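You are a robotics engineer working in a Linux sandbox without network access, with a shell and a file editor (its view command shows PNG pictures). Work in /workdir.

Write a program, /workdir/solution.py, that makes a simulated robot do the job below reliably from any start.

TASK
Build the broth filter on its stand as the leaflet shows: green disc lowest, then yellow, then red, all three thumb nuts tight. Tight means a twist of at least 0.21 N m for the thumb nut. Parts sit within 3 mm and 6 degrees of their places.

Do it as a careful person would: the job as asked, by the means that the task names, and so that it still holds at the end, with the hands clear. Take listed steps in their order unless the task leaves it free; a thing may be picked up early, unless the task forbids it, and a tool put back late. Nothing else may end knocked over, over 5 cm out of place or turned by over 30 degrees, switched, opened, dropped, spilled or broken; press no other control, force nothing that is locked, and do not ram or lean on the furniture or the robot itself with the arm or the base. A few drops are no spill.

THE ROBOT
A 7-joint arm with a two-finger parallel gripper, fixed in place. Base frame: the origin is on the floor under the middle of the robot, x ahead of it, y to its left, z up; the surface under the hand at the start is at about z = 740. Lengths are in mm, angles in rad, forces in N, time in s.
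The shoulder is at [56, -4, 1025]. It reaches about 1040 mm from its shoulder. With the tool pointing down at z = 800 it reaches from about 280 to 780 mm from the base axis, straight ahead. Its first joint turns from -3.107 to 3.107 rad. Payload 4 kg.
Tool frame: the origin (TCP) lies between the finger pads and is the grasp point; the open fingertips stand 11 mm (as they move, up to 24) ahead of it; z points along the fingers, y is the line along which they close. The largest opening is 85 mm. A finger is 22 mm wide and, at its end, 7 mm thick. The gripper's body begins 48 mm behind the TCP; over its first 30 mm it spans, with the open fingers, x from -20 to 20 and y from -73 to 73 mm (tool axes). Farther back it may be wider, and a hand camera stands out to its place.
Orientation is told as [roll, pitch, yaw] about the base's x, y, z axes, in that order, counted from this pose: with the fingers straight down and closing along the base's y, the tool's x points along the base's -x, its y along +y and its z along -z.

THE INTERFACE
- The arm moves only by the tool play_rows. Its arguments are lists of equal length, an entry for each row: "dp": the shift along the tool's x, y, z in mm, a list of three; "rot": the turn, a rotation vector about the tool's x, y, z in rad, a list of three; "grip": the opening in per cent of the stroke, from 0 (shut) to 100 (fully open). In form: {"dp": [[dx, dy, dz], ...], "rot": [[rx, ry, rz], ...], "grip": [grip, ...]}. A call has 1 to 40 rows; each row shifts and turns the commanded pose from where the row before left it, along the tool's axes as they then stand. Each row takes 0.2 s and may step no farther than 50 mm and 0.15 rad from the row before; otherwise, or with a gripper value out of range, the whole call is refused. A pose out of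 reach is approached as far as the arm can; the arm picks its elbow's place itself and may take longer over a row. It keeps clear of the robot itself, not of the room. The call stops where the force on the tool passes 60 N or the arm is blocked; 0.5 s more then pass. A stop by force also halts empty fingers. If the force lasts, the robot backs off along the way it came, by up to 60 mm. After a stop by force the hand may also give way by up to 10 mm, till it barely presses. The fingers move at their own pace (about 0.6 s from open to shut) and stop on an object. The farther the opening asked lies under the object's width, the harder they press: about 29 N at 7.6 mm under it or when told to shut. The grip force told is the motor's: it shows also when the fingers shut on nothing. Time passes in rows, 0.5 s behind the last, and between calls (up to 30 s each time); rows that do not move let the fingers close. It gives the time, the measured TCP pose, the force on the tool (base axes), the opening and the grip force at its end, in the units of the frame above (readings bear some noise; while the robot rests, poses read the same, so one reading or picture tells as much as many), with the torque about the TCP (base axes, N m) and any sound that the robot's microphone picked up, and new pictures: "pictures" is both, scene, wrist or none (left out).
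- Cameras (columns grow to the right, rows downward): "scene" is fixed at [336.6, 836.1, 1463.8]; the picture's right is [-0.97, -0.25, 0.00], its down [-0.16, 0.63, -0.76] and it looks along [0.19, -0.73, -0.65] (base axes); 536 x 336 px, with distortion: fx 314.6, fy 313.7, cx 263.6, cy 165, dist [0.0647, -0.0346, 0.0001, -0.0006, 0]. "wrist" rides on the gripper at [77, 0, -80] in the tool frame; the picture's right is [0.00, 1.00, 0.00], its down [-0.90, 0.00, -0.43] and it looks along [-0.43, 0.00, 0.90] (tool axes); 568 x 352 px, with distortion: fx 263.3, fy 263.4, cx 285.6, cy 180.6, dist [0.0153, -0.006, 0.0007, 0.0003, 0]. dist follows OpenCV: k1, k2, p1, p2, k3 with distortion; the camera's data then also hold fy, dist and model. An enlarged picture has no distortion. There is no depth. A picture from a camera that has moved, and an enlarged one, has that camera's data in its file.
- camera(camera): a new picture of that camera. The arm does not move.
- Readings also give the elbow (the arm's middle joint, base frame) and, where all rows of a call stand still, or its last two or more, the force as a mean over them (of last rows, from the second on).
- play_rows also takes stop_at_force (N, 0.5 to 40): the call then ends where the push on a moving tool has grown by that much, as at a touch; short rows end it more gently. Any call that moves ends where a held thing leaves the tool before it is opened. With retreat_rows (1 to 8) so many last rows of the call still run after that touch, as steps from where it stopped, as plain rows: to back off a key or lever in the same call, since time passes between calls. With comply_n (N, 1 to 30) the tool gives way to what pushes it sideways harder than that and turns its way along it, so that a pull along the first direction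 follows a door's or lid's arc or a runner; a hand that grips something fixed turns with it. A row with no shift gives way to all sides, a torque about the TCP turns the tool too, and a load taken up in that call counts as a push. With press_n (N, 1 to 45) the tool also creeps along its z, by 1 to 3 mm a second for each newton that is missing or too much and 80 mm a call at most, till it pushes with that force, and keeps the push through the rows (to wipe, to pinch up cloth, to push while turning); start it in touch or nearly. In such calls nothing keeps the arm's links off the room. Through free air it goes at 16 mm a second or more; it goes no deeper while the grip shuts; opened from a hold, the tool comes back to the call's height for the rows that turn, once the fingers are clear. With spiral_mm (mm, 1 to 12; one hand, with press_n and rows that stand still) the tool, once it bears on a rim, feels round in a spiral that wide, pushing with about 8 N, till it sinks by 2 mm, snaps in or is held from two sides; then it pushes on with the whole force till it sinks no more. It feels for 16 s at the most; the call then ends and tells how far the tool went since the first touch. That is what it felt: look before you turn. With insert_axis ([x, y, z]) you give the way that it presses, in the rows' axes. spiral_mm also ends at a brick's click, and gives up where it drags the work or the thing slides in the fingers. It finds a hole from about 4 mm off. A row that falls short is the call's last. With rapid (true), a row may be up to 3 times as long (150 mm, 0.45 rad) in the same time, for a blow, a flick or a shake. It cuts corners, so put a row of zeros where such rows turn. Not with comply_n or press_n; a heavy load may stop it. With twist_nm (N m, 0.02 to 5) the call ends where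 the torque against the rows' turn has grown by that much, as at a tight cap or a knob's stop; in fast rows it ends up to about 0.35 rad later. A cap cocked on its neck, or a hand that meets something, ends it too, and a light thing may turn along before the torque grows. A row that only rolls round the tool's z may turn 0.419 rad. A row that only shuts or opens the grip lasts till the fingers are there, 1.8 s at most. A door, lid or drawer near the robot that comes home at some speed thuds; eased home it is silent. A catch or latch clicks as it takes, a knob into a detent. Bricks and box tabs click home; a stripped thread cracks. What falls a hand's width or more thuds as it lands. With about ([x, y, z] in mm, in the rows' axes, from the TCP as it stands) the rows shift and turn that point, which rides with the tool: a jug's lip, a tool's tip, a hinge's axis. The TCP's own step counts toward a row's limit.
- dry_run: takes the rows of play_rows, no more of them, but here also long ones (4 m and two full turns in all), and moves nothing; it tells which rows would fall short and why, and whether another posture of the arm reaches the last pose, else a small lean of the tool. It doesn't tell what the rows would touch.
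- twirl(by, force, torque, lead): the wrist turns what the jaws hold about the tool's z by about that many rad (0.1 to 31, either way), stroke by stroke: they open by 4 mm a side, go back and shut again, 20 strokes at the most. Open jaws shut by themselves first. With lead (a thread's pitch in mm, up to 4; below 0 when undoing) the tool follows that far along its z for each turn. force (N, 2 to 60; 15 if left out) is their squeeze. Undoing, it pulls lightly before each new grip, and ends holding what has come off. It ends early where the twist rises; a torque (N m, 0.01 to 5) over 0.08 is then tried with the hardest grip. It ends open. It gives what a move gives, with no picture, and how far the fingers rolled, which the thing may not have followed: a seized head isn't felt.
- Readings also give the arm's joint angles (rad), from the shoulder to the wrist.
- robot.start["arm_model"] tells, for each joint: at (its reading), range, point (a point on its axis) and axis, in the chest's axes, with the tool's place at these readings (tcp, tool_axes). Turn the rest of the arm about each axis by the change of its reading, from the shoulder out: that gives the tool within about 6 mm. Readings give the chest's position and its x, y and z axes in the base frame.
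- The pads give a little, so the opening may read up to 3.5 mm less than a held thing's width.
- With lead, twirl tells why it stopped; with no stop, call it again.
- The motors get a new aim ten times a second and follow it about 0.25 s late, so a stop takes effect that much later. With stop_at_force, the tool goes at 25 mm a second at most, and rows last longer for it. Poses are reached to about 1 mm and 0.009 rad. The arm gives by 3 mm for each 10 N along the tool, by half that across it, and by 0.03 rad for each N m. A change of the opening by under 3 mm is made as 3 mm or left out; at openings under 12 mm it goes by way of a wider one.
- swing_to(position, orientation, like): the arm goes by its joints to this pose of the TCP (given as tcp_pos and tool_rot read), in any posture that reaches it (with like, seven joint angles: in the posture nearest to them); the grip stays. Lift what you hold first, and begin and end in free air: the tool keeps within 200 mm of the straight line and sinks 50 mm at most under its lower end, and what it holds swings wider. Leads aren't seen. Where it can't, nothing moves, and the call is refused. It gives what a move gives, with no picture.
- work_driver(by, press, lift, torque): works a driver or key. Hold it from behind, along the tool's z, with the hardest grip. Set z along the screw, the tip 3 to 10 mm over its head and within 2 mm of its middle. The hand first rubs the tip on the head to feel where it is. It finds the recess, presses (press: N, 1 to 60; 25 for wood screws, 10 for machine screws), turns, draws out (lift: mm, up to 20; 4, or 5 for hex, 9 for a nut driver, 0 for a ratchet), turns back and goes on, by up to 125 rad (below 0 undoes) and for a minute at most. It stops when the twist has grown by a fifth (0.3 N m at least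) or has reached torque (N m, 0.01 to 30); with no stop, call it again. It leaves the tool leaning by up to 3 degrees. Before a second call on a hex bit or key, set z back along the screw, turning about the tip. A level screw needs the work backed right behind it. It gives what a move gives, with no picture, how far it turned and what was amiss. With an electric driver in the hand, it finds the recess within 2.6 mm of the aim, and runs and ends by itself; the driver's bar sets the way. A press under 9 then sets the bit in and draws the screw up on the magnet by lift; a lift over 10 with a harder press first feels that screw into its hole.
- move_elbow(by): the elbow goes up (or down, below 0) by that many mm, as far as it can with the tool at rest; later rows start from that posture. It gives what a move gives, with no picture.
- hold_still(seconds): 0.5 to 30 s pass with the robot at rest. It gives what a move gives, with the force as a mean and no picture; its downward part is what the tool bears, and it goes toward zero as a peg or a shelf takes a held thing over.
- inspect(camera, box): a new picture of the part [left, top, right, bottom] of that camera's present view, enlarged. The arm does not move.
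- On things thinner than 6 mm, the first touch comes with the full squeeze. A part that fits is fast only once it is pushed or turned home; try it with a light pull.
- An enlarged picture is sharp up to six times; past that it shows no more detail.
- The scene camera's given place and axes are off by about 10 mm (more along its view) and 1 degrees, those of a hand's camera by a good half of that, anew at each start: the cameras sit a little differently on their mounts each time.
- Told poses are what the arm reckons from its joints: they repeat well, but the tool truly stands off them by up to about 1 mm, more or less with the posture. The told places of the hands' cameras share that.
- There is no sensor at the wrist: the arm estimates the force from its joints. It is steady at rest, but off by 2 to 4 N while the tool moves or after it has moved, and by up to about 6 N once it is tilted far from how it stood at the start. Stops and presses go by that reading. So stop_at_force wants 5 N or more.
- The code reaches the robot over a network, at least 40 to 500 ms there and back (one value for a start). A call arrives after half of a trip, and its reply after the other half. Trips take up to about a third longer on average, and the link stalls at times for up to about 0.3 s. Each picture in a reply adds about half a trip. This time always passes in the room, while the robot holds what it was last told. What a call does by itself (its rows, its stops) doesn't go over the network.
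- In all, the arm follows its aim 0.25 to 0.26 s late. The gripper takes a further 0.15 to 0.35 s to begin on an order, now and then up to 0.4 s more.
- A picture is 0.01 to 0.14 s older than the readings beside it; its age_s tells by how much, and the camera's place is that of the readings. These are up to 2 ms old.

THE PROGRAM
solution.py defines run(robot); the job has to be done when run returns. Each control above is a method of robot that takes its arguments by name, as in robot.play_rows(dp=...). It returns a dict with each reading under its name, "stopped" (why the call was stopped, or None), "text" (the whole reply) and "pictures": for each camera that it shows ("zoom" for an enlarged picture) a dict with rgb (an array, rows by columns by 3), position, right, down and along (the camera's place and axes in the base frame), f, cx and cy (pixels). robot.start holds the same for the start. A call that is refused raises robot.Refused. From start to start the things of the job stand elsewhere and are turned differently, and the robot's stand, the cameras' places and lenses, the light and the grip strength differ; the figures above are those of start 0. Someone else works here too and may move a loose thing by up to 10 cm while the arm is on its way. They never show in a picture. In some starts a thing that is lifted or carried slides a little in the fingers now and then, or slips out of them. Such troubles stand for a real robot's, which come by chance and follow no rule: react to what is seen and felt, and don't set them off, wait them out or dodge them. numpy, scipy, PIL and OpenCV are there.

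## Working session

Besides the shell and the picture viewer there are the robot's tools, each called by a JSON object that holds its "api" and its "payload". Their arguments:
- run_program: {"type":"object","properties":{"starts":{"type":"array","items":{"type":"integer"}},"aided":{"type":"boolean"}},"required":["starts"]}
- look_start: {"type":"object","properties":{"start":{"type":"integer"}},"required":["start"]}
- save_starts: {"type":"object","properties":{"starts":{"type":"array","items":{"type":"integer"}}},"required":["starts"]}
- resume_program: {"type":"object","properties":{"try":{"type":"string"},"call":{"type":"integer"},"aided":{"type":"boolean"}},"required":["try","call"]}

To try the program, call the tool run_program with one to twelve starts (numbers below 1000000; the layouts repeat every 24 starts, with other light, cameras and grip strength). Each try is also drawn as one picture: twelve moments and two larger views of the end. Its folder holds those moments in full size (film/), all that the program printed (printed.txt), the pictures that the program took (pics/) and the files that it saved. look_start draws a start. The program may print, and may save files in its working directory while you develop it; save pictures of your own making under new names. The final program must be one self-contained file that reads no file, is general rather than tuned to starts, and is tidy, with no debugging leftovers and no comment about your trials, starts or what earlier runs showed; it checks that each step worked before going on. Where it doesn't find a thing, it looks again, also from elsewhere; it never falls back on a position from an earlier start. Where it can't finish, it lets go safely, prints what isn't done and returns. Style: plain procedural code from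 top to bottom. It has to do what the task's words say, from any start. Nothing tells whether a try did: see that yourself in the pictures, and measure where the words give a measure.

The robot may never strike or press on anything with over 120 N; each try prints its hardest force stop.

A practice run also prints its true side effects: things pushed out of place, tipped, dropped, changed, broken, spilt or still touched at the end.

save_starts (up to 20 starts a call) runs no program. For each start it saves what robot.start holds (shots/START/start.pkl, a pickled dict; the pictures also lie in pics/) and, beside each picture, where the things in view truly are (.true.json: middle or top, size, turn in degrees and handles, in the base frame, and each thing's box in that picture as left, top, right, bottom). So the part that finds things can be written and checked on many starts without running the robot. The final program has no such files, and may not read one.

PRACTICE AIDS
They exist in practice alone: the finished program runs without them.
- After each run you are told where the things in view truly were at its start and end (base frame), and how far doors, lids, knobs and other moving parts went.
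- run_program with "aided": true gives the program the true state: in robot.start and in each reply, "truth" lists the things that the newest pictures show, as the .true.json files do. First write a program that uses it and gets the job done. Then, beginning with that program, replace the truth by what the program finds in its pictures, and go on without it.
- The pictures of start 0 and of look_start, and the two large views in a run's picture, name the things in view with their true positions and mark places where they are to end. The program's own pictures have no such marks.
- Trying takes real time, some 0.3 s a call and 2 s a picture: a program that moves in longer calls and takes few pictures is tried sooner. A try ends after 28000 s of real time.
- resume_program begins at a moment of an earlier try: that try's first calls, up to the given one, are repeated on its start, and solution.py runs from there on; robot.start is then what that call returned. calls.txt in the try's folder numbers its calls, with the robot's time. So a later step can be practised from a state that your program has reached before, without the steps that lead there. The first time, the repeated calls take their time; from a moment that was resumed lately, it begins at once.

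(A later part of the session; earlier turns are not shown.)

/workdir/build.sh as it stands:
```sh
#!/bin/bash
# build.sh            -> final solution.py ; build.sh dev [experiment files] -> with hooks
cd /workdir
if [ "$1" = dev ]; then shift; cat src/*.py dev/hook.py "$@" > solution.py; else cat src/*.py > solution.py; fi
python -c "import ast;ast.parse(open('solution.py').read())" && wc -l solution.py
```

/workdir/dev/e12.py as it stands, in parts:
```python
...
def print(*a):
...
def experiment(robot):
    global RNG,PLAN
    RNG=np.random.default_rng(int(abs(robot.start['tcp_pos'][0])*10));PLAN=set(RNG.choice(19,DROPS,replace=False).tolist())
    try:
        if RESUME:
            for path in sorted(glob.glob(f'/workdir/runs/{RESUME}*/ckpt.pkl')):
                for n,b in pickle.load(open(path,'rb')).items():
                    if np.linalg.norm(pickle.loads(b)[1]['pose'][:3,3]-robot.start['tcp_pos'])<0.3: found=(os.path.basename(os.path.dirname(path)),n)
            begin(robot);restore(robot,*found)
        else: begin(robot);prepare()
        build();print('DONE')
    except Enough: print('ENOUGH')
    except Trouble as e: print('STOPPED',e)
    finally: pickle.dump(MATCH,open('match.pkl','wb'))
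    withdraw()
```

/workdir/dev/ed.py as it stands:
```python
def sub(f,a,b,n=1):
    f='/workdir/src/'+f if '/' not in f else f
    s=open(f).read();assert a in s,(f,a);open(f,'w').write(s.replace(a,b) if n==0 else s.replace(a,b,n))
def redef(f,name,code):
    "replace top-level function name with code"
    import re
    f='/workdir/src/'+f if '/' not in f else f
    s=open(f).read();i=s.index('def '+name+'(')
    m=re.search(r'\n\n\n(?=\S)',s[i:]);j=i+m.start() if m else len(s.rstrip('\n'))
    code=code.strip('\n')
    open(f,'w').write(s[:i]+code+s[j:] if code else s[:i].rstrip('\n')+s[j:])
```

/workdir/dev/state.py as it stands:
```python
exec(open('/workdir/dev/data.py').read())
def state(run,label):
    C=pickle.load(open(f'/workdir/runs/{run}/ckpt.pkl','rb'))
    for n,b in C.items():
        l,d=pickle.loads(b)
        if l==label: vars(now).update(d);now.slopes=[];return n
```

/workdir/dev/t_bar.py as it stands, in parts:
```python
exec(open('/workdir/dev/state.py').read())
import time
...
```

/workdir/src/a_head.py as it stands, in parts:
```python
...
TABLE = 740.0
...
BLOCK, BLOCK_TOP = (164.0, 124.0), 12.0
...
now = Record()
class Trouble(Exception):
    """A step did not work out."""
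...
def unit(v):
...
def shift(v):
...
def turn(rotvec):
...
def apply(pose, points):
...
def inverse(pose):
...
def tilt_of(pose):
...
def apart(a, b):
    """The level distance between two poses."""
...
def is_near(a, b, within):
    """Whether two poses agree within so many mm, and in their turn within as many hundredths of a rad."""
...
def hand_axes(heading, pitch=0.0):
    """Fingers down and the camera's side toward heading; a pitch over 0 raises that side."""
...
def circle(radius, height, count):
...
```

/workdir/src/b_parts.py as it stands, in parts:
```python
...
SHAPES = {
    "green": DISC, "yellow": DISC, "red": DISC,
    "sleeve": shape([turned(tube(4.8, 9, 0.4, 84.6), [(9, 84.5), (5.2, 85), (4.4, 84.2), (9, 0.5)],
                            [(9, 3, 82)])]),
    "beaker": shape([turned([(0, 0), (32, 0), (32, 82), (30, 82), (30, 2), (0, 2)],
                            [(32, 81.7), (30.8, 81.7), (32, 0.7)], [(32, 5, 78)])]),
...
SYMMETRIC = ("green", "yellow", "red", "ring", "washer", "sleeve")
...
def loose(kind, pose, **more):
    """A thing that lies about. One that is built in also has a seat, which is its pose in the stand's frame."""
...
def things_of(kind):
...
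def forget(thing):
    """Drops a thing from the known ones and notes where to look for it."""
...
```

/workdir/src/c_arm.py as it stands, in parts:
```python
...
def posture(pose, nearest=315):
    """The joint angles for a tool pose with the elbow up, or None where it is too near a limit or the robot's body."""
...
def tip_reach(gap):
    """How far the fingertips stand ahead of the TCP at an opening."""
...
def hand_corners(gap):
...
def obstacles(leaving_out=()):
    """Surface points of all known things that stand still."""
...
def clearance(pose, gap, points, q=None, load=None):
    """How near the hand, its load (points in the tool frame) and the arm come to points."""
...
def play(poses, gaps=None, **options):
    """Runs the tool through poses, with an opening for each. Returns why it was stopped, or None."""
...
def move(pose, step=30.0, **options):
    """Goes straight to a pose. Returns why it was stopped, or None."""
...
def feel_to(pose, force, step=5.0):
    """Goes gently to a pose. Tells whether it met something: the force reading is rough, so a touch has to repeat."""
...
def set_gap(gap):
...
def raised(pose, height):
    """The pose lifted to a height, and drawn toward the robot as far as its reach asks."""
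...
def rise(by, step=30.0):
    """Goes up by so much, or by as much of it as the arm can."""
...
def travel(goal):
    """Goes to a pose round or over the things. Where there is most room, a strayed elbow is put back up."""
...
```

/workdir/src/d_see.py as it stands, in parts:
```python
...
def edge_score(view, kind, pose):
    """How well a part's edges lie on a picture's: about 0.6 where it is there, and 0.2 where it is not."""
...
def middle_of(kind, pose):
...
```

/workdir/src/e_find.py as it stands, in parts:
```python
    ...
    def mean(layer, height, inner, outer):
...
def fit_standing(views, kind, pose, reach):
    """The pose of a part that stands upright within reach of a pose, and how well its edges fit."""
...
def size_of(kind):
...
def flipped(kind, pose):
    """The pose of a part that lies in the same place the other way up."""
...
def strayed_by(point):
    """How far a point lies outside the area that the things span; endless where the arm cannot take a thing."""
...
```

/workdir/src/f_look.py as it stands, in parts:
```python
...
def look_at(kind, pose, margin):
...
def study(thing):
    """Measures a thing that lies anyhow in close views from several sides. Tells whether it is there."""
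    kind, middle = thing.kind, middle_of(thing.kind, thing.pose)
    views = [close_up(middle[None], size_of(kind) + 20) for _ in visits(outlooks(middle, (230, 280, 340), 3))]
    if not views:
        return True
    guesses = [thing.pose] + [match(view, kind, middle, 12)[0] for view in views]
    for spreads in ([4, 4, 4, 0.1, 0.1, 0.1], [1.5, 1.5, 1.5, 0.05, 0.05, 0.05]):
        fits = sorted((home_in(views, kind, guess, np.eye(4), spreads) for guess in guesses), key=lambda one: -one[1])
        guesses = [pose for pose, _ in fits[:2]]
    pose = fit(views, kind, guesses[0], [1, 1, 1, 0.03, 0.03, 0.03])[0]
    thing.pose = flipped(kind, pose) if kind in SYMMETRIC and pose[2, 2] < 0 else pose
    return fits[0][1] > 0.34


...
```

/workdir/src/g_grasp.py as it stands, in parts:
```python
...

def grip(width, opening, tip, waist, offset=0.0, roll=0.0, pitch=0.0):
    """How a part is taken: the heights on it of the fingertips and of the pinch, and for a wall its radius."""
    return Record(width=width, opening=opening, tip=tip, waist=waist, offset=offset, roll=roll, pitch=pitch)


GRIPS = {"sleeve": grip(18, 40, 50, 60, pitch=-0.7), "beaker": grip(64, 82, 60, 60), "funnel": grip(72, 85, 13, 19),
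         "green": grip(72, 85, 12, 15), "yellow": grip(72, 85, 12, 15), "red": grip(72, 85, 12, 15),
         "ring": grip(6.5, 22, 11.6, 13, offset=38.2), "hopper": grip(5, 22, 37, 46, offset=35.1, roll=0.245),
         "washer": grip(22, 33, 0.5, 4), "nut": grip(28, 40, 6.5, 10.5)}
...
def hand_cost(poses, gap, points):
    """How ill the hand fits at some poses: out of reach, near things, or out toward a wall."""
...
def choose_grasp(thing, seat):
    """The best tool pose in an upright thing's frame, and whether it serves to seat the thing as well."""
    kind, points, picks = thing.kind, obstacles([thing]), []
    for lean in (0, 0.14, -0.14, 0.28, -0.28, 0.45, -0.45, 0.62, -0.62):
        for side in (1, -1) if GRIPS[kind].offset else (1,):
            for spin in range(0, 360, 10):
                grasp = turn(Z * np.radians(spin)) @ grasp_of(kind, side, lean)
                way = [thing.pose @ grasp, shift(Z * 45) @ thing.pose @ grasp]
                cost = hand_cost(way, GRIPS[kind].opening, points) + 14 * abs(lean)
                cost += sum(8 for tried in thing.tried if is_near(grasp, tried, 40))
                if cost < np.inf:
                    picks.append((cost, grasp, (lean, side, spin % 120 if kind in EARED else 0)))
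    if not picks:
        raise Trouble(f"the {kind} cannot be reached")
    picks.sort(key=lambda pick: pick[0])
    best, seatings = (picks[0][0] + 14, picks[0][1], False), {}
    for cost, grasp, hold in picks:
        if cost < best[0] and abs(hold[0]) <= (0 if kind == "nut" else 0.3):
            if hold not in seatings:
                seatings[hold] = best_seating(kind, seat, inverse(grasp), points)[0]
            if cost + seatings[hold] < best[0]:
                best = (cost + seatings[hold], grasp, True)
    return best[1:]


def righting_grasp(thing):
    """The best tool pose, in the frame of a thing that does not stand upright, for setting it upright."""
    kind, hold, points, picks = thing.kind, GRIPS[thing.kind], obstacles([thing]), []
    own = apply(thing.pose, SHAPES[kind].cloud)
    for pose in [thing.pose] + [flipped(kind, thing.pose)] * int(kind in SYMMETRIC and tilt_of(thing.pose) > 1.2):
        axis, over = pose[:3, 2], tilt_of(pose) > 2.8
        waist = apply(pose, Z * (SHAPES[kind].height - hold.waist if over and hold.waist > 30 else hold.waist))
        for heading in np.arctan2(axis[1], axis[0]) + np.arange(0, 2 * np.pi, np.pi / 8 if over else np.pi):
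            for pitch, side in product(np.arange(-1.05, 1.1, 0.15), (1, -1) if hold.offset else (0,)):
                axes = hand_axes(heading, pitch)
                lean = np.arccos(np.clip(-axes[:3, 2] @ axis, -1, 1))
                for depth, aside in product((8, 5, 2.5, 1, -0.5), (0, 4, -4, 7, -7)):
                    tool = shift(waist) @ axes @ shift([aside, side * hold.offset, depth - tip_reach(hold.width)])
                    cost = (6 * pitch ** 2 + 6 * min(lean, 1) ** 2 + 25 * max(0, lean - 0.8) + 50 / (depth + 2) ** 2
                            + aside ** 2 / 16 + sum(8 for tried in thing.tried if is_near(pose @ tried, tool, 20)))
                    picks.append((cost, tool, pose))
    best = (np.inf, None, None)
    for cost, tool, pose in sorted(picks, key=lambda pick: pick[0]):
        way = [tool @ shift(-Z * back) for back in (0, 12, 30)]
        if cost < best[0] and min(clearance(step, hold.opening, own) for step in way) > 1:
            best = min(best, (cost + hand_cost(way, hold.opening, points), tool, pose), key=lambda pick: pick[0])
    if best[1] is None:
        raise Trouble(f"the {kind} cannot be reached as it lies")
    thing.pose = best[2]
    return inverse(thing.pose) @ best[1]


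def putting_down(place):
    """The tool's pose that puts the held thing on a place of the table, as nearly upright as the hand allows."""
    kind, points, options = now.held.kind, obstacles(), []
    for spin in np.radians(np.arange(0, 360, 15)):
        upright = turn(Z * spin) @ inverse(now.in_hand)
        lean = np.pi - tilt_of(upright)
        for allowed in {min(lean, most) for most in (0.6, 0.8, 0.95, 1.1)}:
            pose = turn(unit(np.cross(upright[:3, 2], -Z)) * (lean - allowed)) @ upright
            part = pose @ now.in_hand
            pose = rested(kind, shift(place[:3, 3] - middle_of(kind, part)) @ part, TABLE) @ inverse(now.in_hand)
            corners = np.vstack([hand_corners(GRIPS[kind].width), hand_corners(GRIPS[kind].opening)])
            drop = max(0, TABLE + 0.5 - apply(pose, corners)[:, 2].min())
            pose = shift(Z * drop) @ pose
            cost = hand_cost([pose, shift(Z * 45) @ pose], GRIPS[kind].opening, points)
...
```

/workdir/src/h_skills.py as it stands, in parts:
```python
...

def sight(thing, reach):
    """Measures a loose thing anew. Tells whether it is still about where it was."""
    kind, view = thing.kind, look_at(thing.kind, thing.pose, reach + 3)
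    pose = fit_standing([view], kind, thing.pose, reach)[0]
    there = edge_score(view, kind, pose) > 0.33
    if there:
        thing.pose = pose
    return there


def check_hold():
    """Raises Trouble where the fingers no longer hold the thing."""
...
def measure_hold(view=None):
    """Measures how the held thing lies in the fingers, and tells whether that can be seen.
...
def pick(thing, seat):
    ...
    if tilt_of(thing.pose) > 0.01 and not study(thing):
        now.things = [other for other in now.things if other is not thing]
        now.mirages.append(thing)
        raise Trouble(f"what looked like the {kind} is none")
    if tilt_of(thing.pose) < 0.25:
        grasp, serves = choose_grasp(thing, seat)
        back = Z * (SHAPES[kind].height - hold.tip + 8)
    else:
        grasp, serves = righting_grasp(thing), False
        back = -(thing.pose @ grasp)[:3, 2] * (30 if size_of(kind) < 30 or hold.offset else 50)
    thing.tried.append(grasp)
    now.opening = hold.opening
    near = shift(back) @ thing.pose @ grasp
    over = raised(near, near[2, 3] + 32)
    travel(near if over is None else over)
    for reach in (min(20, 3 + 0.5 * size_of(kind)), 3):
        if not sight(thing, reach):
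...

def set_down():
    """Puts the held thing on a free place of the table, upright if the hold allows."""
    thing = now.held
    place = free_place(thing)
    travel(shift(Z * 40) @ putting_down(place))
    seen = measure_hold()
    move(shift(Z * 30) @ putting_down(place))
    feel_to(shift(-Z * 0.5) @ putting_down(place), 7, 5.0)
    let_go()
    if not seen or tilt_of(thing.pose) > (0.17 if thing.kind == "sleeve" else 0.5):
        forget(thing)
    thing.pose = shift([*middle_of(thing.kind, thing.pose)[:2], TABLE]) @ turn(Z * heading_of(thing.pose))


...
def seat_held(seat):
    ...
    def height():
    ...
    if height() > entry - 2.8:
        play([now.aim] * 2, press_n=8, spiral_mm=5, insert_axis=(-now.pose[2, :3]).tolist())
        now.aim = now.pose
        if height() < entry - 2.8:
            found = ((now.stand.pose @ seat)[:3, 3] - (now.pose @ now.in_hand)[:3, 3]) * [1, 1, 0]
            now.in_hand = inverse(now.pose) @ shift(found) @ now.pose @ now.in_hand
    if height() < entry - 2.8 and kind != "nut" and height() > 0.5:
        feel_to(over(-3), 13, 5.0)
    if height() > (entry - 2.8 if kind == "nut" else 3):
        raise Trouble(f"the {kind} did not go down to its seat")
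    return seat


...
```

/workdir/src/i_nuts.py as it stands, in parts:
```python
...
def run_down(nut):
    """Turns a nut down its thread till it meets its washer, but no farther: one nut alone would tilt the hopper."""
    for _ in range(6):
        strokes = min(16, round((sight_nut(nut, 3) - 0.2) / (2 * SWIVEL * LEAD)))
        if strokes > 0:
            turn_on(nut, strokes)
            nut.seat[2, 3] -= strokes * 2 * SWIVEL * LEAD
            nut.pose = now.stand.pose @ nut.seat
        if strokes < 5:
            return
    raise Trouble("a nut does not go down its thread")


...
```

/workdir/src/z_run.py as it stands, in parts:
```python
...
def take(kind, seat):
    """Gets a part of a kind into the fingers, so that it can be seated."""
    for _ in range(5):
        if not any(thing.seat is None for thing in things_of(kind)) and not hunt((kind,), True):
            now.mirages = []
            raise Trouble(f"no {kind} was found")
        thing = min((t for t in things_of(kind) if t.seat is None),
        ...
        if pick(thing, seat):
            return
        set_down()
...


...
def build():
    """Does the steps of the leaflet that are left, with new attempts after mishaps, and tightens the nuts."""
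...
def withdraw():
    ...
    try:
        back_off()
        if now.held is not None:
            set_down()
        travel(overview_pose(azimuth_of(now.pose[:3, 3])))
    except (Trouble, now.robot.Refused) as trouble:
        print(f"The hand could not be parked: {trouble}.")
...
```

```bash
cd /workdir && cat > /tmp/e.py <<'EOF'
exec(open('/workdir/dev/ed.py').read())
redef('g_grasp.py','grip','''
def grip(width, opening, tip, waist, offset=0.0, roll=0.0, pitch=0.0):
    """How a part is taken: the heights on it of the fingertips and of the pinch, and for a wall its radius."""
    return Record(width=width, opening=opening, snug=opening if offset else min(opening, width + 9),
                  tip=tip, waist=waist, offset=offset, roll=roll, pitch=pitch)
''')
sub('g_grasp.py','''        raise Trouble(f"the {kind} cannot be reached")
''','''        return None, False
''')
sub('g_grasp.py','''    """The best tool pose in an upright thing's frame, and whether it serves to seat the thing as well."""''',
'''    """The best tool pose in an upright thing's frame, or None, and whether it serves to seat the thing as well."""''')
redef('g_grasp.py','righting_grasp','''
def righting_grasp(thing):
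    """The best tool pose, in the frame of a thing that does not stand upright, for setting it upright, or None."""
    kind, hold, points, picks = thing.kind, GRIPS[thing.kind], obstacles([thing]), []
    own, over = apply(thing.pose, SHAPES[kind].cloud), tilt_of(thing.pose) > 2.8
    poses = [thing.pose] + [flipped(kind, thing.pose)] * int(kind in SYMMETRIC and tilt_of(thing.pose) > 1.2)
    waists = [SHAPES[kind].height - hold.waist if over and hold.waist > 30 else hold.waist] + [74] * (kind == "sleeve")
    for pose, waist in product(poses, waists):
        axis = pose[:3, 2]
        for heading in np.arctan2(axis[1], axis[0]) + np.arange(0, 2 * np.pi, np.pi / 8 if over else np.pi):
            for pitch, side in product(np.arange(-1.05, 1.1, 0.15), (1, -1) if hold.offset else (0,)):
                axes = shift(apply(pose, Z * waist)) @ hand_axes(heading, pitch)
                lean = np.arccos(np.clip(-axes[:3, 2] @ axis, -1, 1))
                for depth, aside in product((8, 5, 2.5, 1, -0.5), (0, 4, -4, 7, -7)):
                    tool = axes @ shift([aside, side * hold.offset, depth - tip_reach(hold.width)])
                    cost = (6 * pitch ** 2 + 6 * min(lean, 1) ** 2 + 25 * max(0, lean - 0.8) + 50 / (depth + 2) ** 2
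                            + aside ** 2 / 16 + 0.2 * (waist - waists[0])
                            + sum(8 for tried in thing.tried if is_near(pose @ tried, tool, 20)))
                    picks.append((cost, tool, pose))
    best = (np.inf, None, None)
    for cost, tool, pose in sorted(picks, key=lambda pick: pick[0]):
        way = [tool @ shift(-Z * back) for back in (0, 12, 30)]
        if cost < best[0] and min(clearance(step, hold.snug, own) for step in way) > 1:
            best = min(best, (cost + hand_cost(way, hold.snug, points), tool, pose), key=lambda pick: pick[0])
    if best[1] is None:
        return None
    thing.pose = best[2]
    return inverse(thing.pose) @ best[1]


def clearing_push(thing):
    """Where the shut fingers begin and end a push that gets a thing to where there is more room."""
    own, points, axis = apply(thing.pose, SHAPES[thing.kind].cloud), obstacles([thing]), thing.pose[:3, 2]
    foot = np.r_[middle_of(thing.kind, thing.pose)[:2], max(TABLE, own[:, 2].min())]
    in_the_way, best = cKDTree(points[points[:, 2] > foot[2] + 5, :2]), (np.inf, None, None)
    for length, heading in product((30, 60, 100, 150), np.arctan2(axis[1], axis[0]) + np.arange(16) * np.pi / 8):
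        frame = shift(foot) @ turn(Z * heading)
        way, local = frame[:3, 0], apply(inverse(frame), own)
        room = in_the_way.query((own + way * length)[:, :2])[0].min()
        cost = max(0, 35 - room) + length / 15 + strayed_by(foot + way * length) / 5
        for aside, spin, pitch in product((0, 6, -6), range(4), (0, 0.35, -0.35, 0.7, -0.7)) if room > 12 else ():
            if cost < best[0]:
                tool = hand_axes(spin * np.pi / 2, pitch) @ shift(-Z * tip_reach(0))
                behind = local[np.abs(local[:, 1] - aside) < 14, 0].min() - 24
                start = frame @ shift([behind, aside, 3 + 11 * abs(np.sin(pitch))]) @ tool
                poses = [shift(Z * 40) @ start, start]
                if min(clearance(pose, 0, own) for pose in poses) > 2:
                    poses += [shift(way * far) @ start for far in np.linspace(0, length + 14, 8)[1:]]
                    total = cost + hand_cost(poses, 0, points) + abs(aside) / 3 + 3 * abs(pitch)
                    best = min(best, (total, start, poses[-1]), key=lambda option: option[0])
    if best[1] is None:
        raise Trouble(f"the {thing.kind} cannot be reached as it lies")
    return best[1:]
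''')
redef('h_skills.py','sight','''
def sight(thing, reach):
    """Measures a loose thing anew, and which way up it lies. Tells whether it is still about where it was."""
    kind, view = thing.kind, look_at(thing.kind, thing.pose, reach + 3)
    guesses = [thing.pose] if kind in SYMMETRIC else [thing.pose, flipped(kind, thing.pose)]
    poses = [fit_standing([view], kind, guess, reach)[0] for guess in guesses]
    scores = [edge_score(view, kind, pose) - handicap for pose, handicap in zip(poses, (0, 0.05))]
    if max(scores) > 0.33:
        thing.pose = poses[np.argmax(scores)]
    return max(scores) > 0.33
''')
redef('h_skills.py','pick','''
def push_clear(thing):
    """Pushes a thing that cannot be taken where it lies into the open."""
    start, end = clearing_push(thing)
    now.opening = 0.0
    travel(shift(Z * 40) @ start)
    if not feel_to(start, 9):
        feel_to(end, 12, 10.0)
        thing.pose = shift(now.pose[:3, 3] - start[:3, 3]) @ thing.pose
        move(shift(-8 * unit(end[:3, 3] - start[:3, 3])) @ now.aim)
    forget(thing)
    rise(40)


def pick(thing, seat):
    """Takes a thing if it can be taken. Tells whether it is held in a way that serves to seat it."""
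    kind, hold = thing.kind, GRIPS[thing.kind]
    if tilt_of(thing.pose) > 0.01 and not study(thing):
        now.things = [other for other in now.things if other is not thing]
        now.mirages.append(thing)
        raise Trouble(f"what looked like the {kind} is none")
    upright = tilt_of(thing.pose) < 0.25
    grasp, serves = choose_grasp(thing, seat) if upright else (righting_grasp(thing), False)
    if grasp is None:
        push_clear(thing)
        return False
    if upright:
        now.opening, back = hold.opening, Z * (SHAPES[kind].height - hold.tip + 8)
    else:
        now.opening, back = hold.snug, -(thing.pose @ grasp)[:3, 2] * (30 if size_of(kind) < 30 or hold.offset else 50)
    thing.tried.append(grasp)
    near, up = shift(back) @ thing.pose @ grasp, thing.pose[:3, 2]
    over = raised(near, near[2, 3] + 32)
    travel(near if over is None else over)
    for reach in (min(20, 3 + 0.5 * size_of(kind)), 3):
        if not sight(thing, reach):
            forget(thing)
            raise Trouble(f"the {kind} is not where it was")
        if thing.pose[:3, 2] @ up < 0:
            return False
        if reach > 3:
            move(shift(back) @ thing.pose @ grasp)
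    if feel_to(thing.pose @ grasp, 9) and not is_near(now.pose, thing.pose @ grasp, 2):
        move(shift(back) @ now.aim)
        raise Trouble(f"the fingers met something beside the {kind}")
    set_gap(0)
    now.held = thing
    now.in_hand = inverse(now.pose) @ thing.pose
    now.in_hand[1, 3] = inverse(grasp)[1, 3]
    check_hold()
    if kind == "sleeve" and abs(thing.pose[2, 3] - TABLE - BLOCK_TOP) < 4:
        now.things.append(loose("peg", thing.pose))
    rise(35, 15.0)
    return measure_hold() and serves and tilt_of(now.pose @ now.in_hand) < 0.3
''')
sub('z_run.py','''    for _ in range(5):
        if not any''','''    for _ in range(6):
        if not any''')
sub('z_run.py','''            return
        set_down()
''','''            return
        if now.held is not None:
            set_down()
''')
sub('h_skills.py','''    if height() > (entry - 2.8 if kind == "nut" else 3):''','''    if height() > {"nut": entry - 2.8, "washer": 7}.get(kind, 3):''')
sub('f_look.py','''        guesses = [pose for pose, _ in fits[:2]]
''','''        guesses = [pose for pose, _ in fits[:2]] + [flipped(kind, fits[0][0])] * (kind not in SYMMETRIC)
''')
sub('/workdir/dev/state.py','''def state(run,label):''','''def state(run,label,k=0):''')
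sub('/workdir/dev/state.py','''        if l==label: vars(now).update(d);now.slopes=[];return n''','''        if l==label:
            if k==0: vars(now).update(d);now.slopes=[];return n
            k-=1''')
EOF
python /tmp/e.py; cat > /tmp/q.py <<'EOF'
exec(open('/workdir/dev/state.py').read())
import time
for k in (0,1,2):
  for lab in (1,2):
    n=state('036_start15',lab,k)
    L=[t for t in things_of('sleeve') if tilt_of(t.pose)>1]
    if n and L:
        t=L[0];print(lab,k,n,apply(inverse(now.stand.pose),[t.pose[:3,3],apply(t.pose,Z*85)]).round())
        t0=time.time();g=righting_grasp(t);print('grasp',None if g is None else (g[:3,3].round(),np.degrees(np.pi-tilt_of(t.pose@g)).round()),time.time()-t0)
        t0=time.time()
        try: a,b=clearing_push(t);print(apply(inverse(now.stand.pose),[a[:3,3],b[:3,3]]).round(),np.degrees(np.pi-tilt_of(a)),time.time()-t0)
        except Trouble as e: print(e,time.time()-t0)
EOF
python /tmp/q.py
```

```text
2 1 195 [[-93.   3.   7.]
 [-76. -80.  19.]]
grasp None 5.865297079086304
the sleeve cannot be reached as it lies 1.2996973991394043
2 2 219 [[-94.   5.   7.]
 [-74. -77.   8.]]
grasp None 4.414629697799683
the sleeve cannot be reached as it lies 1.6011500358581543
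```

```bash
cd /workdir && cat > /tmp/q.py <<'EOF'
exec(open('/workdir/dev/state.py').read())
state('036_start15',2,2)
thing=[t for t in things_of('sleeve') if tilt_of(t.pose)>1][0]
S=inverse(now.stand.pose)
print([(t.kind,apply(S,t.pose[:3,3])[:2].round().tolist()) for t in now.things if apart(t.pose,thing.pose)<220],apply(S,now.shoulder).round())
own, points, axis = apply(thing.pose, SHAPES[thing.kind].cloud), obstacles([thing]), thing.pose[:3, 2]
foot = np.r_[middle_of(thing.kind, thing.pose)[:2], max(TABLE, own[:, 2].min())]
in_the_way=cKDTree(points[points[:, 2] > foot[2] + 5, :2])
for heading in np.arctan2(axis[1], axis[0]) + np.arange(16) * np.pi / 8:
    frame = shift(foot) @ turn(Z * heading);way, local = frame[:3, 0], apply(inverse(frame), own)
    rooms=[in_the_way.query((own + way * l)[:, :2])[0].min().round() for l in (30,60,100,150)]
    best=(-9,)
    for aside, spin, pitch in product((0, 6, -6,12,-12), range(4), (0, 0.35, -0.35, 0.7, -0.7)):
        tool = hand_axes(spin * np.pi / 2, pitch) @ shift(-Z * tip_reach(0))
        behind = local[np.abs(local[:, 1] - aside) < 14, 0].min() - 24
        start = frame @ shift([behind, aside, 3 + 11 * abs(np.sin(pitch))]) @ tool
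        P=[shift(way * far) @ start for far in np.linspace(0, 74, 8)]
        if all(posture(p,265) is not None for p in P) and clearance(start,0,own)>2:
            best=max(best,(round(min(clearance(p,0,points,posture(p,265)) for p in P),1),aside,spin,pitch,round(apply(start,hand_corners(0))[:,2].min())))
    print((S[:3,:3]@way).round(2)[:2],rooms,best)
EOF
python /tmp/q.py
```

```text
[('red', [-158.0, 30.0]), ('stand', [0.0, 0.0]), ('ring', [-149.0, 169.0]), ('sleeve', [76.0, -0.0]), ('sleeve', [-38.0, 66.0]), ('sleeve', [-94.0, 5.0])] [-554.   16.  283.]
[ 0.24 -0.97] [np.float64(1.0), np.float64(2.0), np.float64(1.0), np.float64(0.0)] (np.float64(0.0), 12, 2, -0.35, 743)
[ 0.59 -0.8 ] [np.float64(1.0), np.float64(1.0), np.float64(1.0), np.float64(1.0)] (np.float64(0.0), 12, 2, -0.35, 743)
[ 0.86 -0.52] [np.float64(1.0), np.float64(0.0), np.float64(0.0), np.float64(1.0)] (np.float64(0.0), 12, 3, -0.35, 743)
[ 0.99 -0.15] [np.float64(1.0), np.float64(0.0), np.float64(0.0), np.float64(1.0)] (np.float64(0.0), 12, 3, -0.7, 743)
[0.97 0.24] [np.float64(0.0), np.float64(0.0), np.float64(0.0), np.float64(0.0)] (np.float64(0.0), 12, 3, 0, 743)
[0.8  0.59] [np.float64(0.0), np.float64(0.0), np.float64(1.0), np.float64(1.0)] (np.float64(0.0), 12, 3, 0, 743)
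[0.52 0.86] [np.float64(1.0), np.float64(1.0), np.float64(0.0), np.float64(1.0)] (np.float64(0.0), 12, 3, 0, 743)
[0.15 0.99] [np.float64(1.0), np.float64(1.0), np.float64(1.0), np.float64(1.0)] (np.float64(0.0), 12, 3, 0, 743)
[-0.24  0.97] [np.float64(8.0), np.float64(12.0), np.float64(12.0), np.float64(1.0)] (np.float64(0.0), 12, 3, 0, 743)
[-0.59  0.8 ] [np.float64(3.0), np.float64(1.0), np.float64(0.0), np.float64(1.0)] (np.float64(0.0), 12, 2, 0.35, 743)
[-0.86  0.52] [np.float64(2.0), np.float64(1.0), np.float64(0.0), np.float64(6.0)] (np.float64(0.0), 12, 3, 0.7, 743)
[-0.99  0.15] [np.float64(0.0), np.float64(1.0), np.float64(2.0), np.float64(37.0)] (np.float64(0.0), 12, 3, 0.7, 743)
[-0.97 -0.24] [np.float64(8.0), np.float64(5.0), np.float64(17.0), np.float64(53.0)] (np.float64(0.0), 12, 3, 0.7, 743)
[-0.8  -0.59] [np.float64(19.0), np.float64(15.0), np.float64(2.0), np.float64(14.0)] (np.float64(0.0), 12, 3, 0.7, 743)
[-0.52 -0.86] [np.float64(18.0), np.float64(25.0), np.float64(1.0), np.float64(1.0)] (np.float64(0.0), 12, 2, 0.7, 743)
[-0.15 -0.99] [np.float64(9.0), np.float64(20.0), np.float64(29.0), np.float64(14.0)] (np.float64(0.0), 6, 2, 0.7, 743)
```

```bash
cd /workdir && cat > /tmp/e.py <<'EOF'
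exec(open('/workdir/dev/ed.py').read())
redef('g_grasp.py','clearing_push','''
def clearing_drag(thing):
    """The tool's pose with the shut fingertips on top of a thing, and the way that draws it to where there is more room."""
    own, points, options = apply(thing.pose, SHAPES[thing.kind].cloud), obstacles([thing]), []
    in_the_way = cKDTree(points[points[:, 2] > max(TABLE, own[:, 2].min()) + 5, :2])
    way = max(circle(1, 0, 16), key=lambda way: np.sqrt(np.minimum(in_the_way.query((own + 18 * way)[:, :2])[0], 35)).mean())
    for share, heading, pitch in product((0.5, 0.3, 0.7, 0.15, 0.85), np.arange(16) * np.pi / 8, (0, 0.25, -0.25, 0.5, -0.5)):
        spot = np.r_[apply(thing.pose, Z * share * SHAPES[thing.kind].height)[:2], own[:, 2].max()]
        axes = hand_axes(heading, pitch)
        tool = shift(spot + 6 * way) @ axes @ shift([11 * np.sign(pitch) * np.sign(-axes[2, 0] * pitch), 0, 0] * np.array(-1.0))
        tool = shift(spot) @ axes @ shift([-8 * np.sign(axes[:3, 0] @ -Z), 0, -tip_reach(0)])
        cost = hand_cost([shift(Z * 40) @ tool, tool, shift(15 * way) @ tool, shift(30 * way) @ tool], 0, points)
        options.append((cost + 10 * abs(pitch) + 8 * abs(share - 0.5) - 2 * abs(axes[:3, 0] @ way), tool))
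    cost, tool = min(options, key=lambda option: option[0])
    if cost == np.inf:
        raise Trouble(f"the {thing.kind} cannot be reached as it lies")
    return tool, way
''')
sub('g_grasp.py','''        tool = shift(spot + 6 * way) @ axes @ shift([11 * np.sign(pitch) * np.sign(-axes[2, 0] * pitch), 0, 0] * np.array(-1.0))
        tool = shift(spot) @ axes @ shift([-8 * np.sign(axes[:3, 0] @ -Z), 0, -tip_reach(0)])
''','''        tool = shift(spot) @ axes @ shift([8 * np.sign(pitch), 0, -tip_reach(0)])
''')
redef('h_skills.py','push_clear','''
def drag_clear(thing):
    """Draws a thing that cannot be taken where it lies away from what is next to it, with the fingertips on top."""
    tool, way = clearing_drag(thing)
    now.opening = 0.0
    travel(shift(Z * 40) @ tool)
    move(shift(Z * 12) @ tool)
    feel_to(tool, 7)
    play([now.aim] * 2 + [shift(way * far) @ now.aim for far in range(3, 31, 3)],
         press_n=8, insert_axis=(-now.pose[2, :3]).tolist())
    now.aim, thing.pose = now.pose, shift(18 * way) @ thing.pose
    forget(thing)
    rise(40)
''')
sub('h_skills.py','push_clear(thing)','drag_clear(thing)')
EOF
python /tmp/e.py; cat > /tmp/q.py <<'EOF'
exec(open('/workdir/dev/state.py').read())
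import time
state('036_start15',2,2)
t=[t for t in things_of('sleeve') if tilt_of(t.pose)>1][0]
t0=time.time();a,w=clearing_drag(t);S=inverse(now.stand.pose);print(apply(S,a[:3,3]).round(),(S[:3,:3]@w).round(2),np.degrees(np.pi-tilt_of(a)),time.time()-t0, apply(a,hand_corners(0))[:,2].min())
for p in (.5,-.5):
    a=hand_axes(0,p)@shift([8*np.sign(p),0,-tip_reach(0)]);print(apply(a,[[11,0,tip_reach(0)],[-11,0,tip_reach(0)]]).round(1))
EOF
python /tmp/q.py; grep "^==" runs/036_start15/detail.txt
```

```text
[-84. -36.  41.] [-0.97 -0.26 -0.  ] 0.0 1.1928739547729492 757.6359316239024
[[16.7  0.   9.1]
 [-2.6 -0.  -1.4]]
[[  2.6  -0.   -1.4]
 [-16.7   0.    9.1]]
== 0 call 68 t 142.1
== 1 call 87 t 194.5
== 1 call 117 t 265.9
== 2 call 136 t 308.1
== 2 call 195 t 434.7
== 2 call 219 t 498.8
== 2 call 245 t 562.0
== 2 call 269 t 624.5
== 2 call 293 t 690.5
== 2 call 317 t 756.0
== 2 call 342 t 815.7
== 2 call 366 t 873.4
== 2 call 391 t 932.7
```

```bash
cd /workdir && cat > mk.sh <<'EOF'
#!/bin/bash
# mk.sh file 'A=..;B=..'  -> dev build with overrides
cd /workdir; echo "$2" | tr ';' '\n' > /tmp/over.py; ./build.sh dev $1 /tmp/over.py
EOF
chmod +x mk.sh; ./mk.sh dev/e12.py 'RESUME="036";LAST=2;DROPS=0'
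```

```text
2247 solution.py
```

{"api": "resume_program", "payload": {"try": "036_start15", "call": 219, "aided": true}}

```text
start 15: the program ran to its end; ended at 500 s after 0 calls; force stops 0; side effects: none; picture: runs/037_start15/film.png
truly, at the start (base frame, mm): filter stand middle [418.0, 442.0, 874.0], turned -38.0 degrees; steel beaker middle [393.0, 687.0, 781.0], turned -148.0 degrees; funnel plate middle [462.0, 190.0, 753.0], turned 44.0 degrees; seal ring middle [184.0, 414.0, 749.0], turned 149.0 degrees; fine filter disc middle [84.0, 641.0, 753.0], turned -37.0 degrees; seal ring middle [248.0, 564.0, 749.0], turned -24.0 degrees; medium filter disc middle [102.0, 513.0, 753.0], turned -46.0 degrees; seal ring middle [-4.0, 581.0, 749.0], turned -54.0 degrees; coarse filter disc middle [289.0, 322.0, 753.0], turned 54.0 degrees; seal ring middle [277.0, 743.0, 749.0], turned 119.0 degrees; filter hopper middle [591.0, 318.0, 769.0], turned -44.0 degrees; long sleeve middle [634.0, 50.0, 794.0], turned -45.0 degrees; thick washer middle [624.0, 185.0, 756.0], turned -85.0 degrees; long sleeve middle [672.0, 89.0, 794.0], turned -45.0 degrees; thick washer middle [799.0, 118.0, 744.0], turned 8.0 degrees; long sleeve middle [711.0, 128.0, 794.0], turned -45.0 degrees
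truly, at the end (base frame, mm): filter stand middle [418.0, 442.0, 874.0], turned -38.0 degrees; steel beaker middle [393.0, 687.0, 781.0], turned -148.0 degrees; funnel plate middle [462.0, 190.0, 753.0], turned 44.0 degrees; seal ring middle [184.0, 414.0, 749.0], turned 149.0 degrees; fine filter disc middle [84.0, 641.0, 753.0], turned -37.0 degrees; seal ring middle [248.0, 564.0, 749.0], turned -24.0 degrees; medium filter disc middle [102.0, 513.0, 753.0], turned -46.0 degrees; seal ring middle [-4.0, 581.0, 749.0], turned -54.0 degrees; coarse filter disc middle [289.0, 322.0, 753.0], turned 54.0 degrees; seal ring middle [277.0, 743.0, 749.0], turned 119.0 degrees; filter hopper middle [591.0, 318.0, 769.0], turned -44.0 degrees; long sleeve middle [455.0, 491.0, 806.0], turned 101.0 degrees; thick washer middle [624.0, 185.0, 756.0], turned -85.0 degrees; long sleeve middle [386.0, 342.0, 748.0], turned -113.0 degrees; thick washer middle [799.0, 118.0, 744.0], turned 8.0 degrees; long sleeve middle [334.0, 439.0, 806.0], turned -14.0 degrees
#0 KeyError('wrist') ['run:2170', 'experiment:2238', 'begin:1976']
#0 cpu 0 calls 1
```

```bash
cd /workdir && sed -i 's/            begin(robot);restore(robot,\*found)/            restore(robot,*found)/' dev/e12.py && grep -n "restore" dev/e12.py && ./mk.sh dev/e12.py 'RESUME="036";LAST=2;DROPS=0' && tail -4 solution.py
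```

```text
50:            restore(robot,*found)
2247 solution.py
    withdraw()
RESUME="036"
LAST=2
DROPS=0
```

{"api": "resume_program", "payload": {"try": "036_start15", "call": 219, "aided": true}}

```text
start 15: the program ran to its end; ended at 843 s after 153 calls; force stops 0; side effects: none; picture: runs/038_start15/film.png
truly, at the start (base frame, mm): filter stand middle [418.0, 442.0, 874.0], turned -38.0 degrees; steel beaker middle [393.0, 687.0, 781.0], turned -148.0 degrees; funnel plate middle [462.0, 190.0, 753.0], turned 44.0 degrees; seal ring middle [184.0, 414.0, 749.0], turned 149.0 degrees; fine filter disc middle [84.0, 641.0, 753.0], turned -37.0 degrees; seal ring middle [248.0, 564.0, 749.0], turned -24.0 degrees; medium filter disc middle [102.0, 513.0, 753.0], turned -46.0 degrees; seal ring middle [-4.0, 581.0, 749.0], turned -54.0 degrees; coarse filter disc middle [289.0, 322.0, 753.0], turned 54.0 degrees; seal ring middle [277.0, 743.0, 749.0], turned 119.0 degrees; filter hopper middle [591.0, 318.0, 769.0], turned -44.0 degrees; long sleeve middle [634.0, 50.0, 794.0], turned -45.0 degrees; thick washer middle [624.0, 185.0, 756.0], turned -85.0 degrees; long sleeve middle [672.0, 89.0, 794.0], turned -45.0 degrees; thick washer middle [799.0, 118.0, 744.0], turned 8.0 degrees; long sleeve middle [711.0, 128.0, 794.0], turned -45.0 degrees
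truly, at the end (base frame, mm): filter stand middle [418.0, 442.0, 874.0], turned -38.0 degrees; steel beaker middle [393.0, 687.0, 781.0], turned -148.0 degrees; funnel plate middle [462.0, 190.0, 753.0], turned 44.0 degrees; seal ring middle [184.0, 414.0, 749.0], turned 149.0 degrees; fine filter disc middle [84.0, 641.0, 753.0], turned -37.0 degrees; seal ring middle [248.0, 564.0, 749.0], turned -24.0 degrees; medium filter disc middle [102.0, 513.0, 753.0], turned -46.0 degrees; seal ring middle [-4.0, 581.0, 749.0], turned -54.0 degrees; coarse filter disc middle [289.0, 322.0, 753.0], turned 54.0 degrees; seal ring middle [277.0, 743.0, 749.0], turned 119.0 degrees; filter hopper middle [591.0, 318.0, 769.0], turned -44.0 degrees; long sleeve middle [455.0, 491.0, 806.0], turned 101.0 degrees; thick washer middle [624.0, 185.0, 756.0], turned -85.0 degrees; long sleeve middle [438.0, 360.0, 806.0], turned -154.0 degrees; thick washer middle [799.0, 118.0, 744.0], turned 8.0 degrees; long sleeve middle [334.0, 439.0, 806.0], turned -14.0 degrees
#283 sleeve: the sleeve is not where it was; trying again.
#370 ENOUGH
#372 cpu 47 calls 154
```

```bash
cd /workdir && grep -E "study|conf|!!|press_n|^==|stop_at_force': 7|g1[5-9]\." runs/038_start15/detail.txt | cut -c1-200
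```

```text
== 2 call 219 t 500.0
   study sleeve [384.2, 338.2, 752.8] tilt 81 True true [([386.0, 342.0, 748.0], [737.0, 760.0], 90)]
   #233 t541.7 play_rows n4 {'stop_at_force': 7} p[384.3, 338.4, 791.6] F[-0.8, -0.4, -0.6] g0.0 q3=0.627 
   #234 t544.8 play_rows n12 {'press_n': 8, 'insert_axis': [0.0019999986666669337, -0.0, 0.9999980000006667]} p[383.4, 308.5, 767.0] F[1.9, 0.4, 0.0] g0.0 q3=0.581 
   conf sleeve [563.0, 237.0, 782.0] tilt 0 False
   conf sleeve [389.0, 342.0, 752.0] tilt 90 False
   conf sleeve [563.0, 240.0, 782.0] tilt 0 False
   conf sleeve [389.0, 342.0, 752.0] tilt 90 True
   study sleeve [385.6, 338.9, 746.7] tilt 90 True true [([386.0, 339.0, 748.0], [737.0, 760.0], 90)]
   #257 t603.6 play_rows n4 {'stop_at_force': 7} p[385.5, 339.7, 780.2] F[1.2, -1.3, 1.6] g0.0 q3=0.792 
   #258 t606.7 play_rows n12 {'press_n': 8, 'insert_axis': [-0.0, 0.0019999986666669337, 0.9999980000006667]} p[386.0, 311.0, 780.0] F[-0.2, 2.1, 4.9] g0.0 q3=0.782 
   conf sleeve [462.0, 219.0, 782.0] tilt 0 False
   conf sleeve [750.0, 260.0, 782.0] tilt 0 False
   conf sleeve [386.0, 311.0, 752.0] tilt 90 False
   conf sleeve [786.0, 389.0, 752.0] tilt 90 False
   conf sleeve [458.0, 222.0, 782.0] tilt 0 False
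   conf sleeve [752.0, 265.0, 782.0] tilt 0 False
   conf sleeve [386.0, 311.0, 752.0] tilt 90 True
   study sleeve [386.8, 310.7, 746.6] tilt 88 True true [([387.0, 310.0, 748.0], [737.0, 760.0], 90)]
!! sleeve: the sleeve is not where it was; trying again.
== 2 call 304 t 713.7
   conf sleeve [718.0, 557.0, 782.0] tilt 0 False
   conf sleeve [567.0, 225.0, 782.0] tilt 0 False
   conf sleeve [385.0, 312.0, 752.0] tilt 90 False
   conf sleeve [785.0, 390.0, 752.0] tilt 90 False
   conf sleeve [817.0, 484.0, 752.0] tilt 90 False
   conf sleeve [716.0, 557.0, 782.0] tilt 0 False
   conf sleeve [570.0, 228.0, 782.0] tilt 0 False
   conf sleeve [385.0, 312.0, 752.0] tilt 90 False
   conf sleeve [785.0, 390.0, 752.0] tilt 90 False
   conf sleeve [817.0, 484.0, 752.0] tilt 90 False
   conf sleeve [514.0, 208.0, 782.0] tilt 0 False
   conf sleeve [133.0, 468.0, 782.0] tilt 0 False
   conf sleeve [387.0, 310.0, 752.0] tilt 90 True
   study sleeve [386.7, 310.5, 747.4] tilt 89 True true [([387.0, 310.0, 748.0], [737.0, 760.0], 90)]
   #340 t774.3 play_rows n1  p[361.6, 320.0, 765.9] F[0.8, -1.1, 2.5] g16.4 q3=0.288 mean force: [0.67, -0.82, 3.0]
   #341 t775.9 play_rows n4  p[361.9, 319.6, 801.2] F[-1.4, -0.6, -1.1] g16.4 q3=0.243 
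   #343 t781.5 play_rows n20  p[164.0, 582.4, 851.1] F[-1.1, -2.3, -1.7] g16.4 q3=-0.41 
   #345 t783.1 play_rows n1  p[163.2, 581.5, 843.4] F[-0.9, -1.9, -0.9] g16.4 q3=-0.41 
   #346 t785.6 play_rows n8 {'stop_at_force': 7} p[162.6, 581.5, 812.7] F[-1.1, -1.7, -1.6] g16.4 q3=-0.407 
   #356 t805.6 play_rows n1  p[166.4, 584.6, 816.2] F[-1.5, 0.3, 1.1] g16.8 q3=0.492 mean force: [-1.43, 0.34, 0.88]
   #357 t807.1 play_rows n4  p[167.0, 584.8, 851.5] F[1.1, 0.0, -3.1] g16.8 q3=0.483 
   #359 t809.4 play_rows n3  p[160.9, 550.4, 911.9] F[-0.1, 0.6, -1.5] g16.8 q3=0.489 
   #360 t811.9 swing_to n0  p[160.2, 551.3, 911.4] F[-1.3, -1.7, -1.7] g16.8 q3=-0.017 
   #361 t816.7 play_rows n20  p[438.0, 352.6, 1110.0] F[-0.5, -1.1, -1.1] g16.8 q3=0.377 
   #363 t818.2 play_rows n1  p[438.5, 350.3, 1097.2] F[0.6, -0.1, -0.2] g16.8 q3=0.374 
   #364 t819.1 play_rows n1  p[438.9, 350.4, 1089.2] F[0.1, -0.4, 1.1] g16.8 q3=0.37 
   #365 t821.0 play_rows n6 {'stop_at_force': 8} p[438.8, 350.6, 1075.5] F[0.7, 0.1, 0.2] g16.8 q3=0.363 
   #366 t829.8 play_rows n40 {'stop_at_force': 13} p[438.1, 350.6, 879.5] F[0.6, 1.1, 0.2] g16.8 q3=0.243 
   #367 t832.3 play_rows n9 {'stop_at_force': 13} p[438.2, 349.9, 840.1] F[1.0, -2.1, 3.8] g16.8 q3=0.202 
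!! ENOUGH
!! cpu 47 calls 154
```

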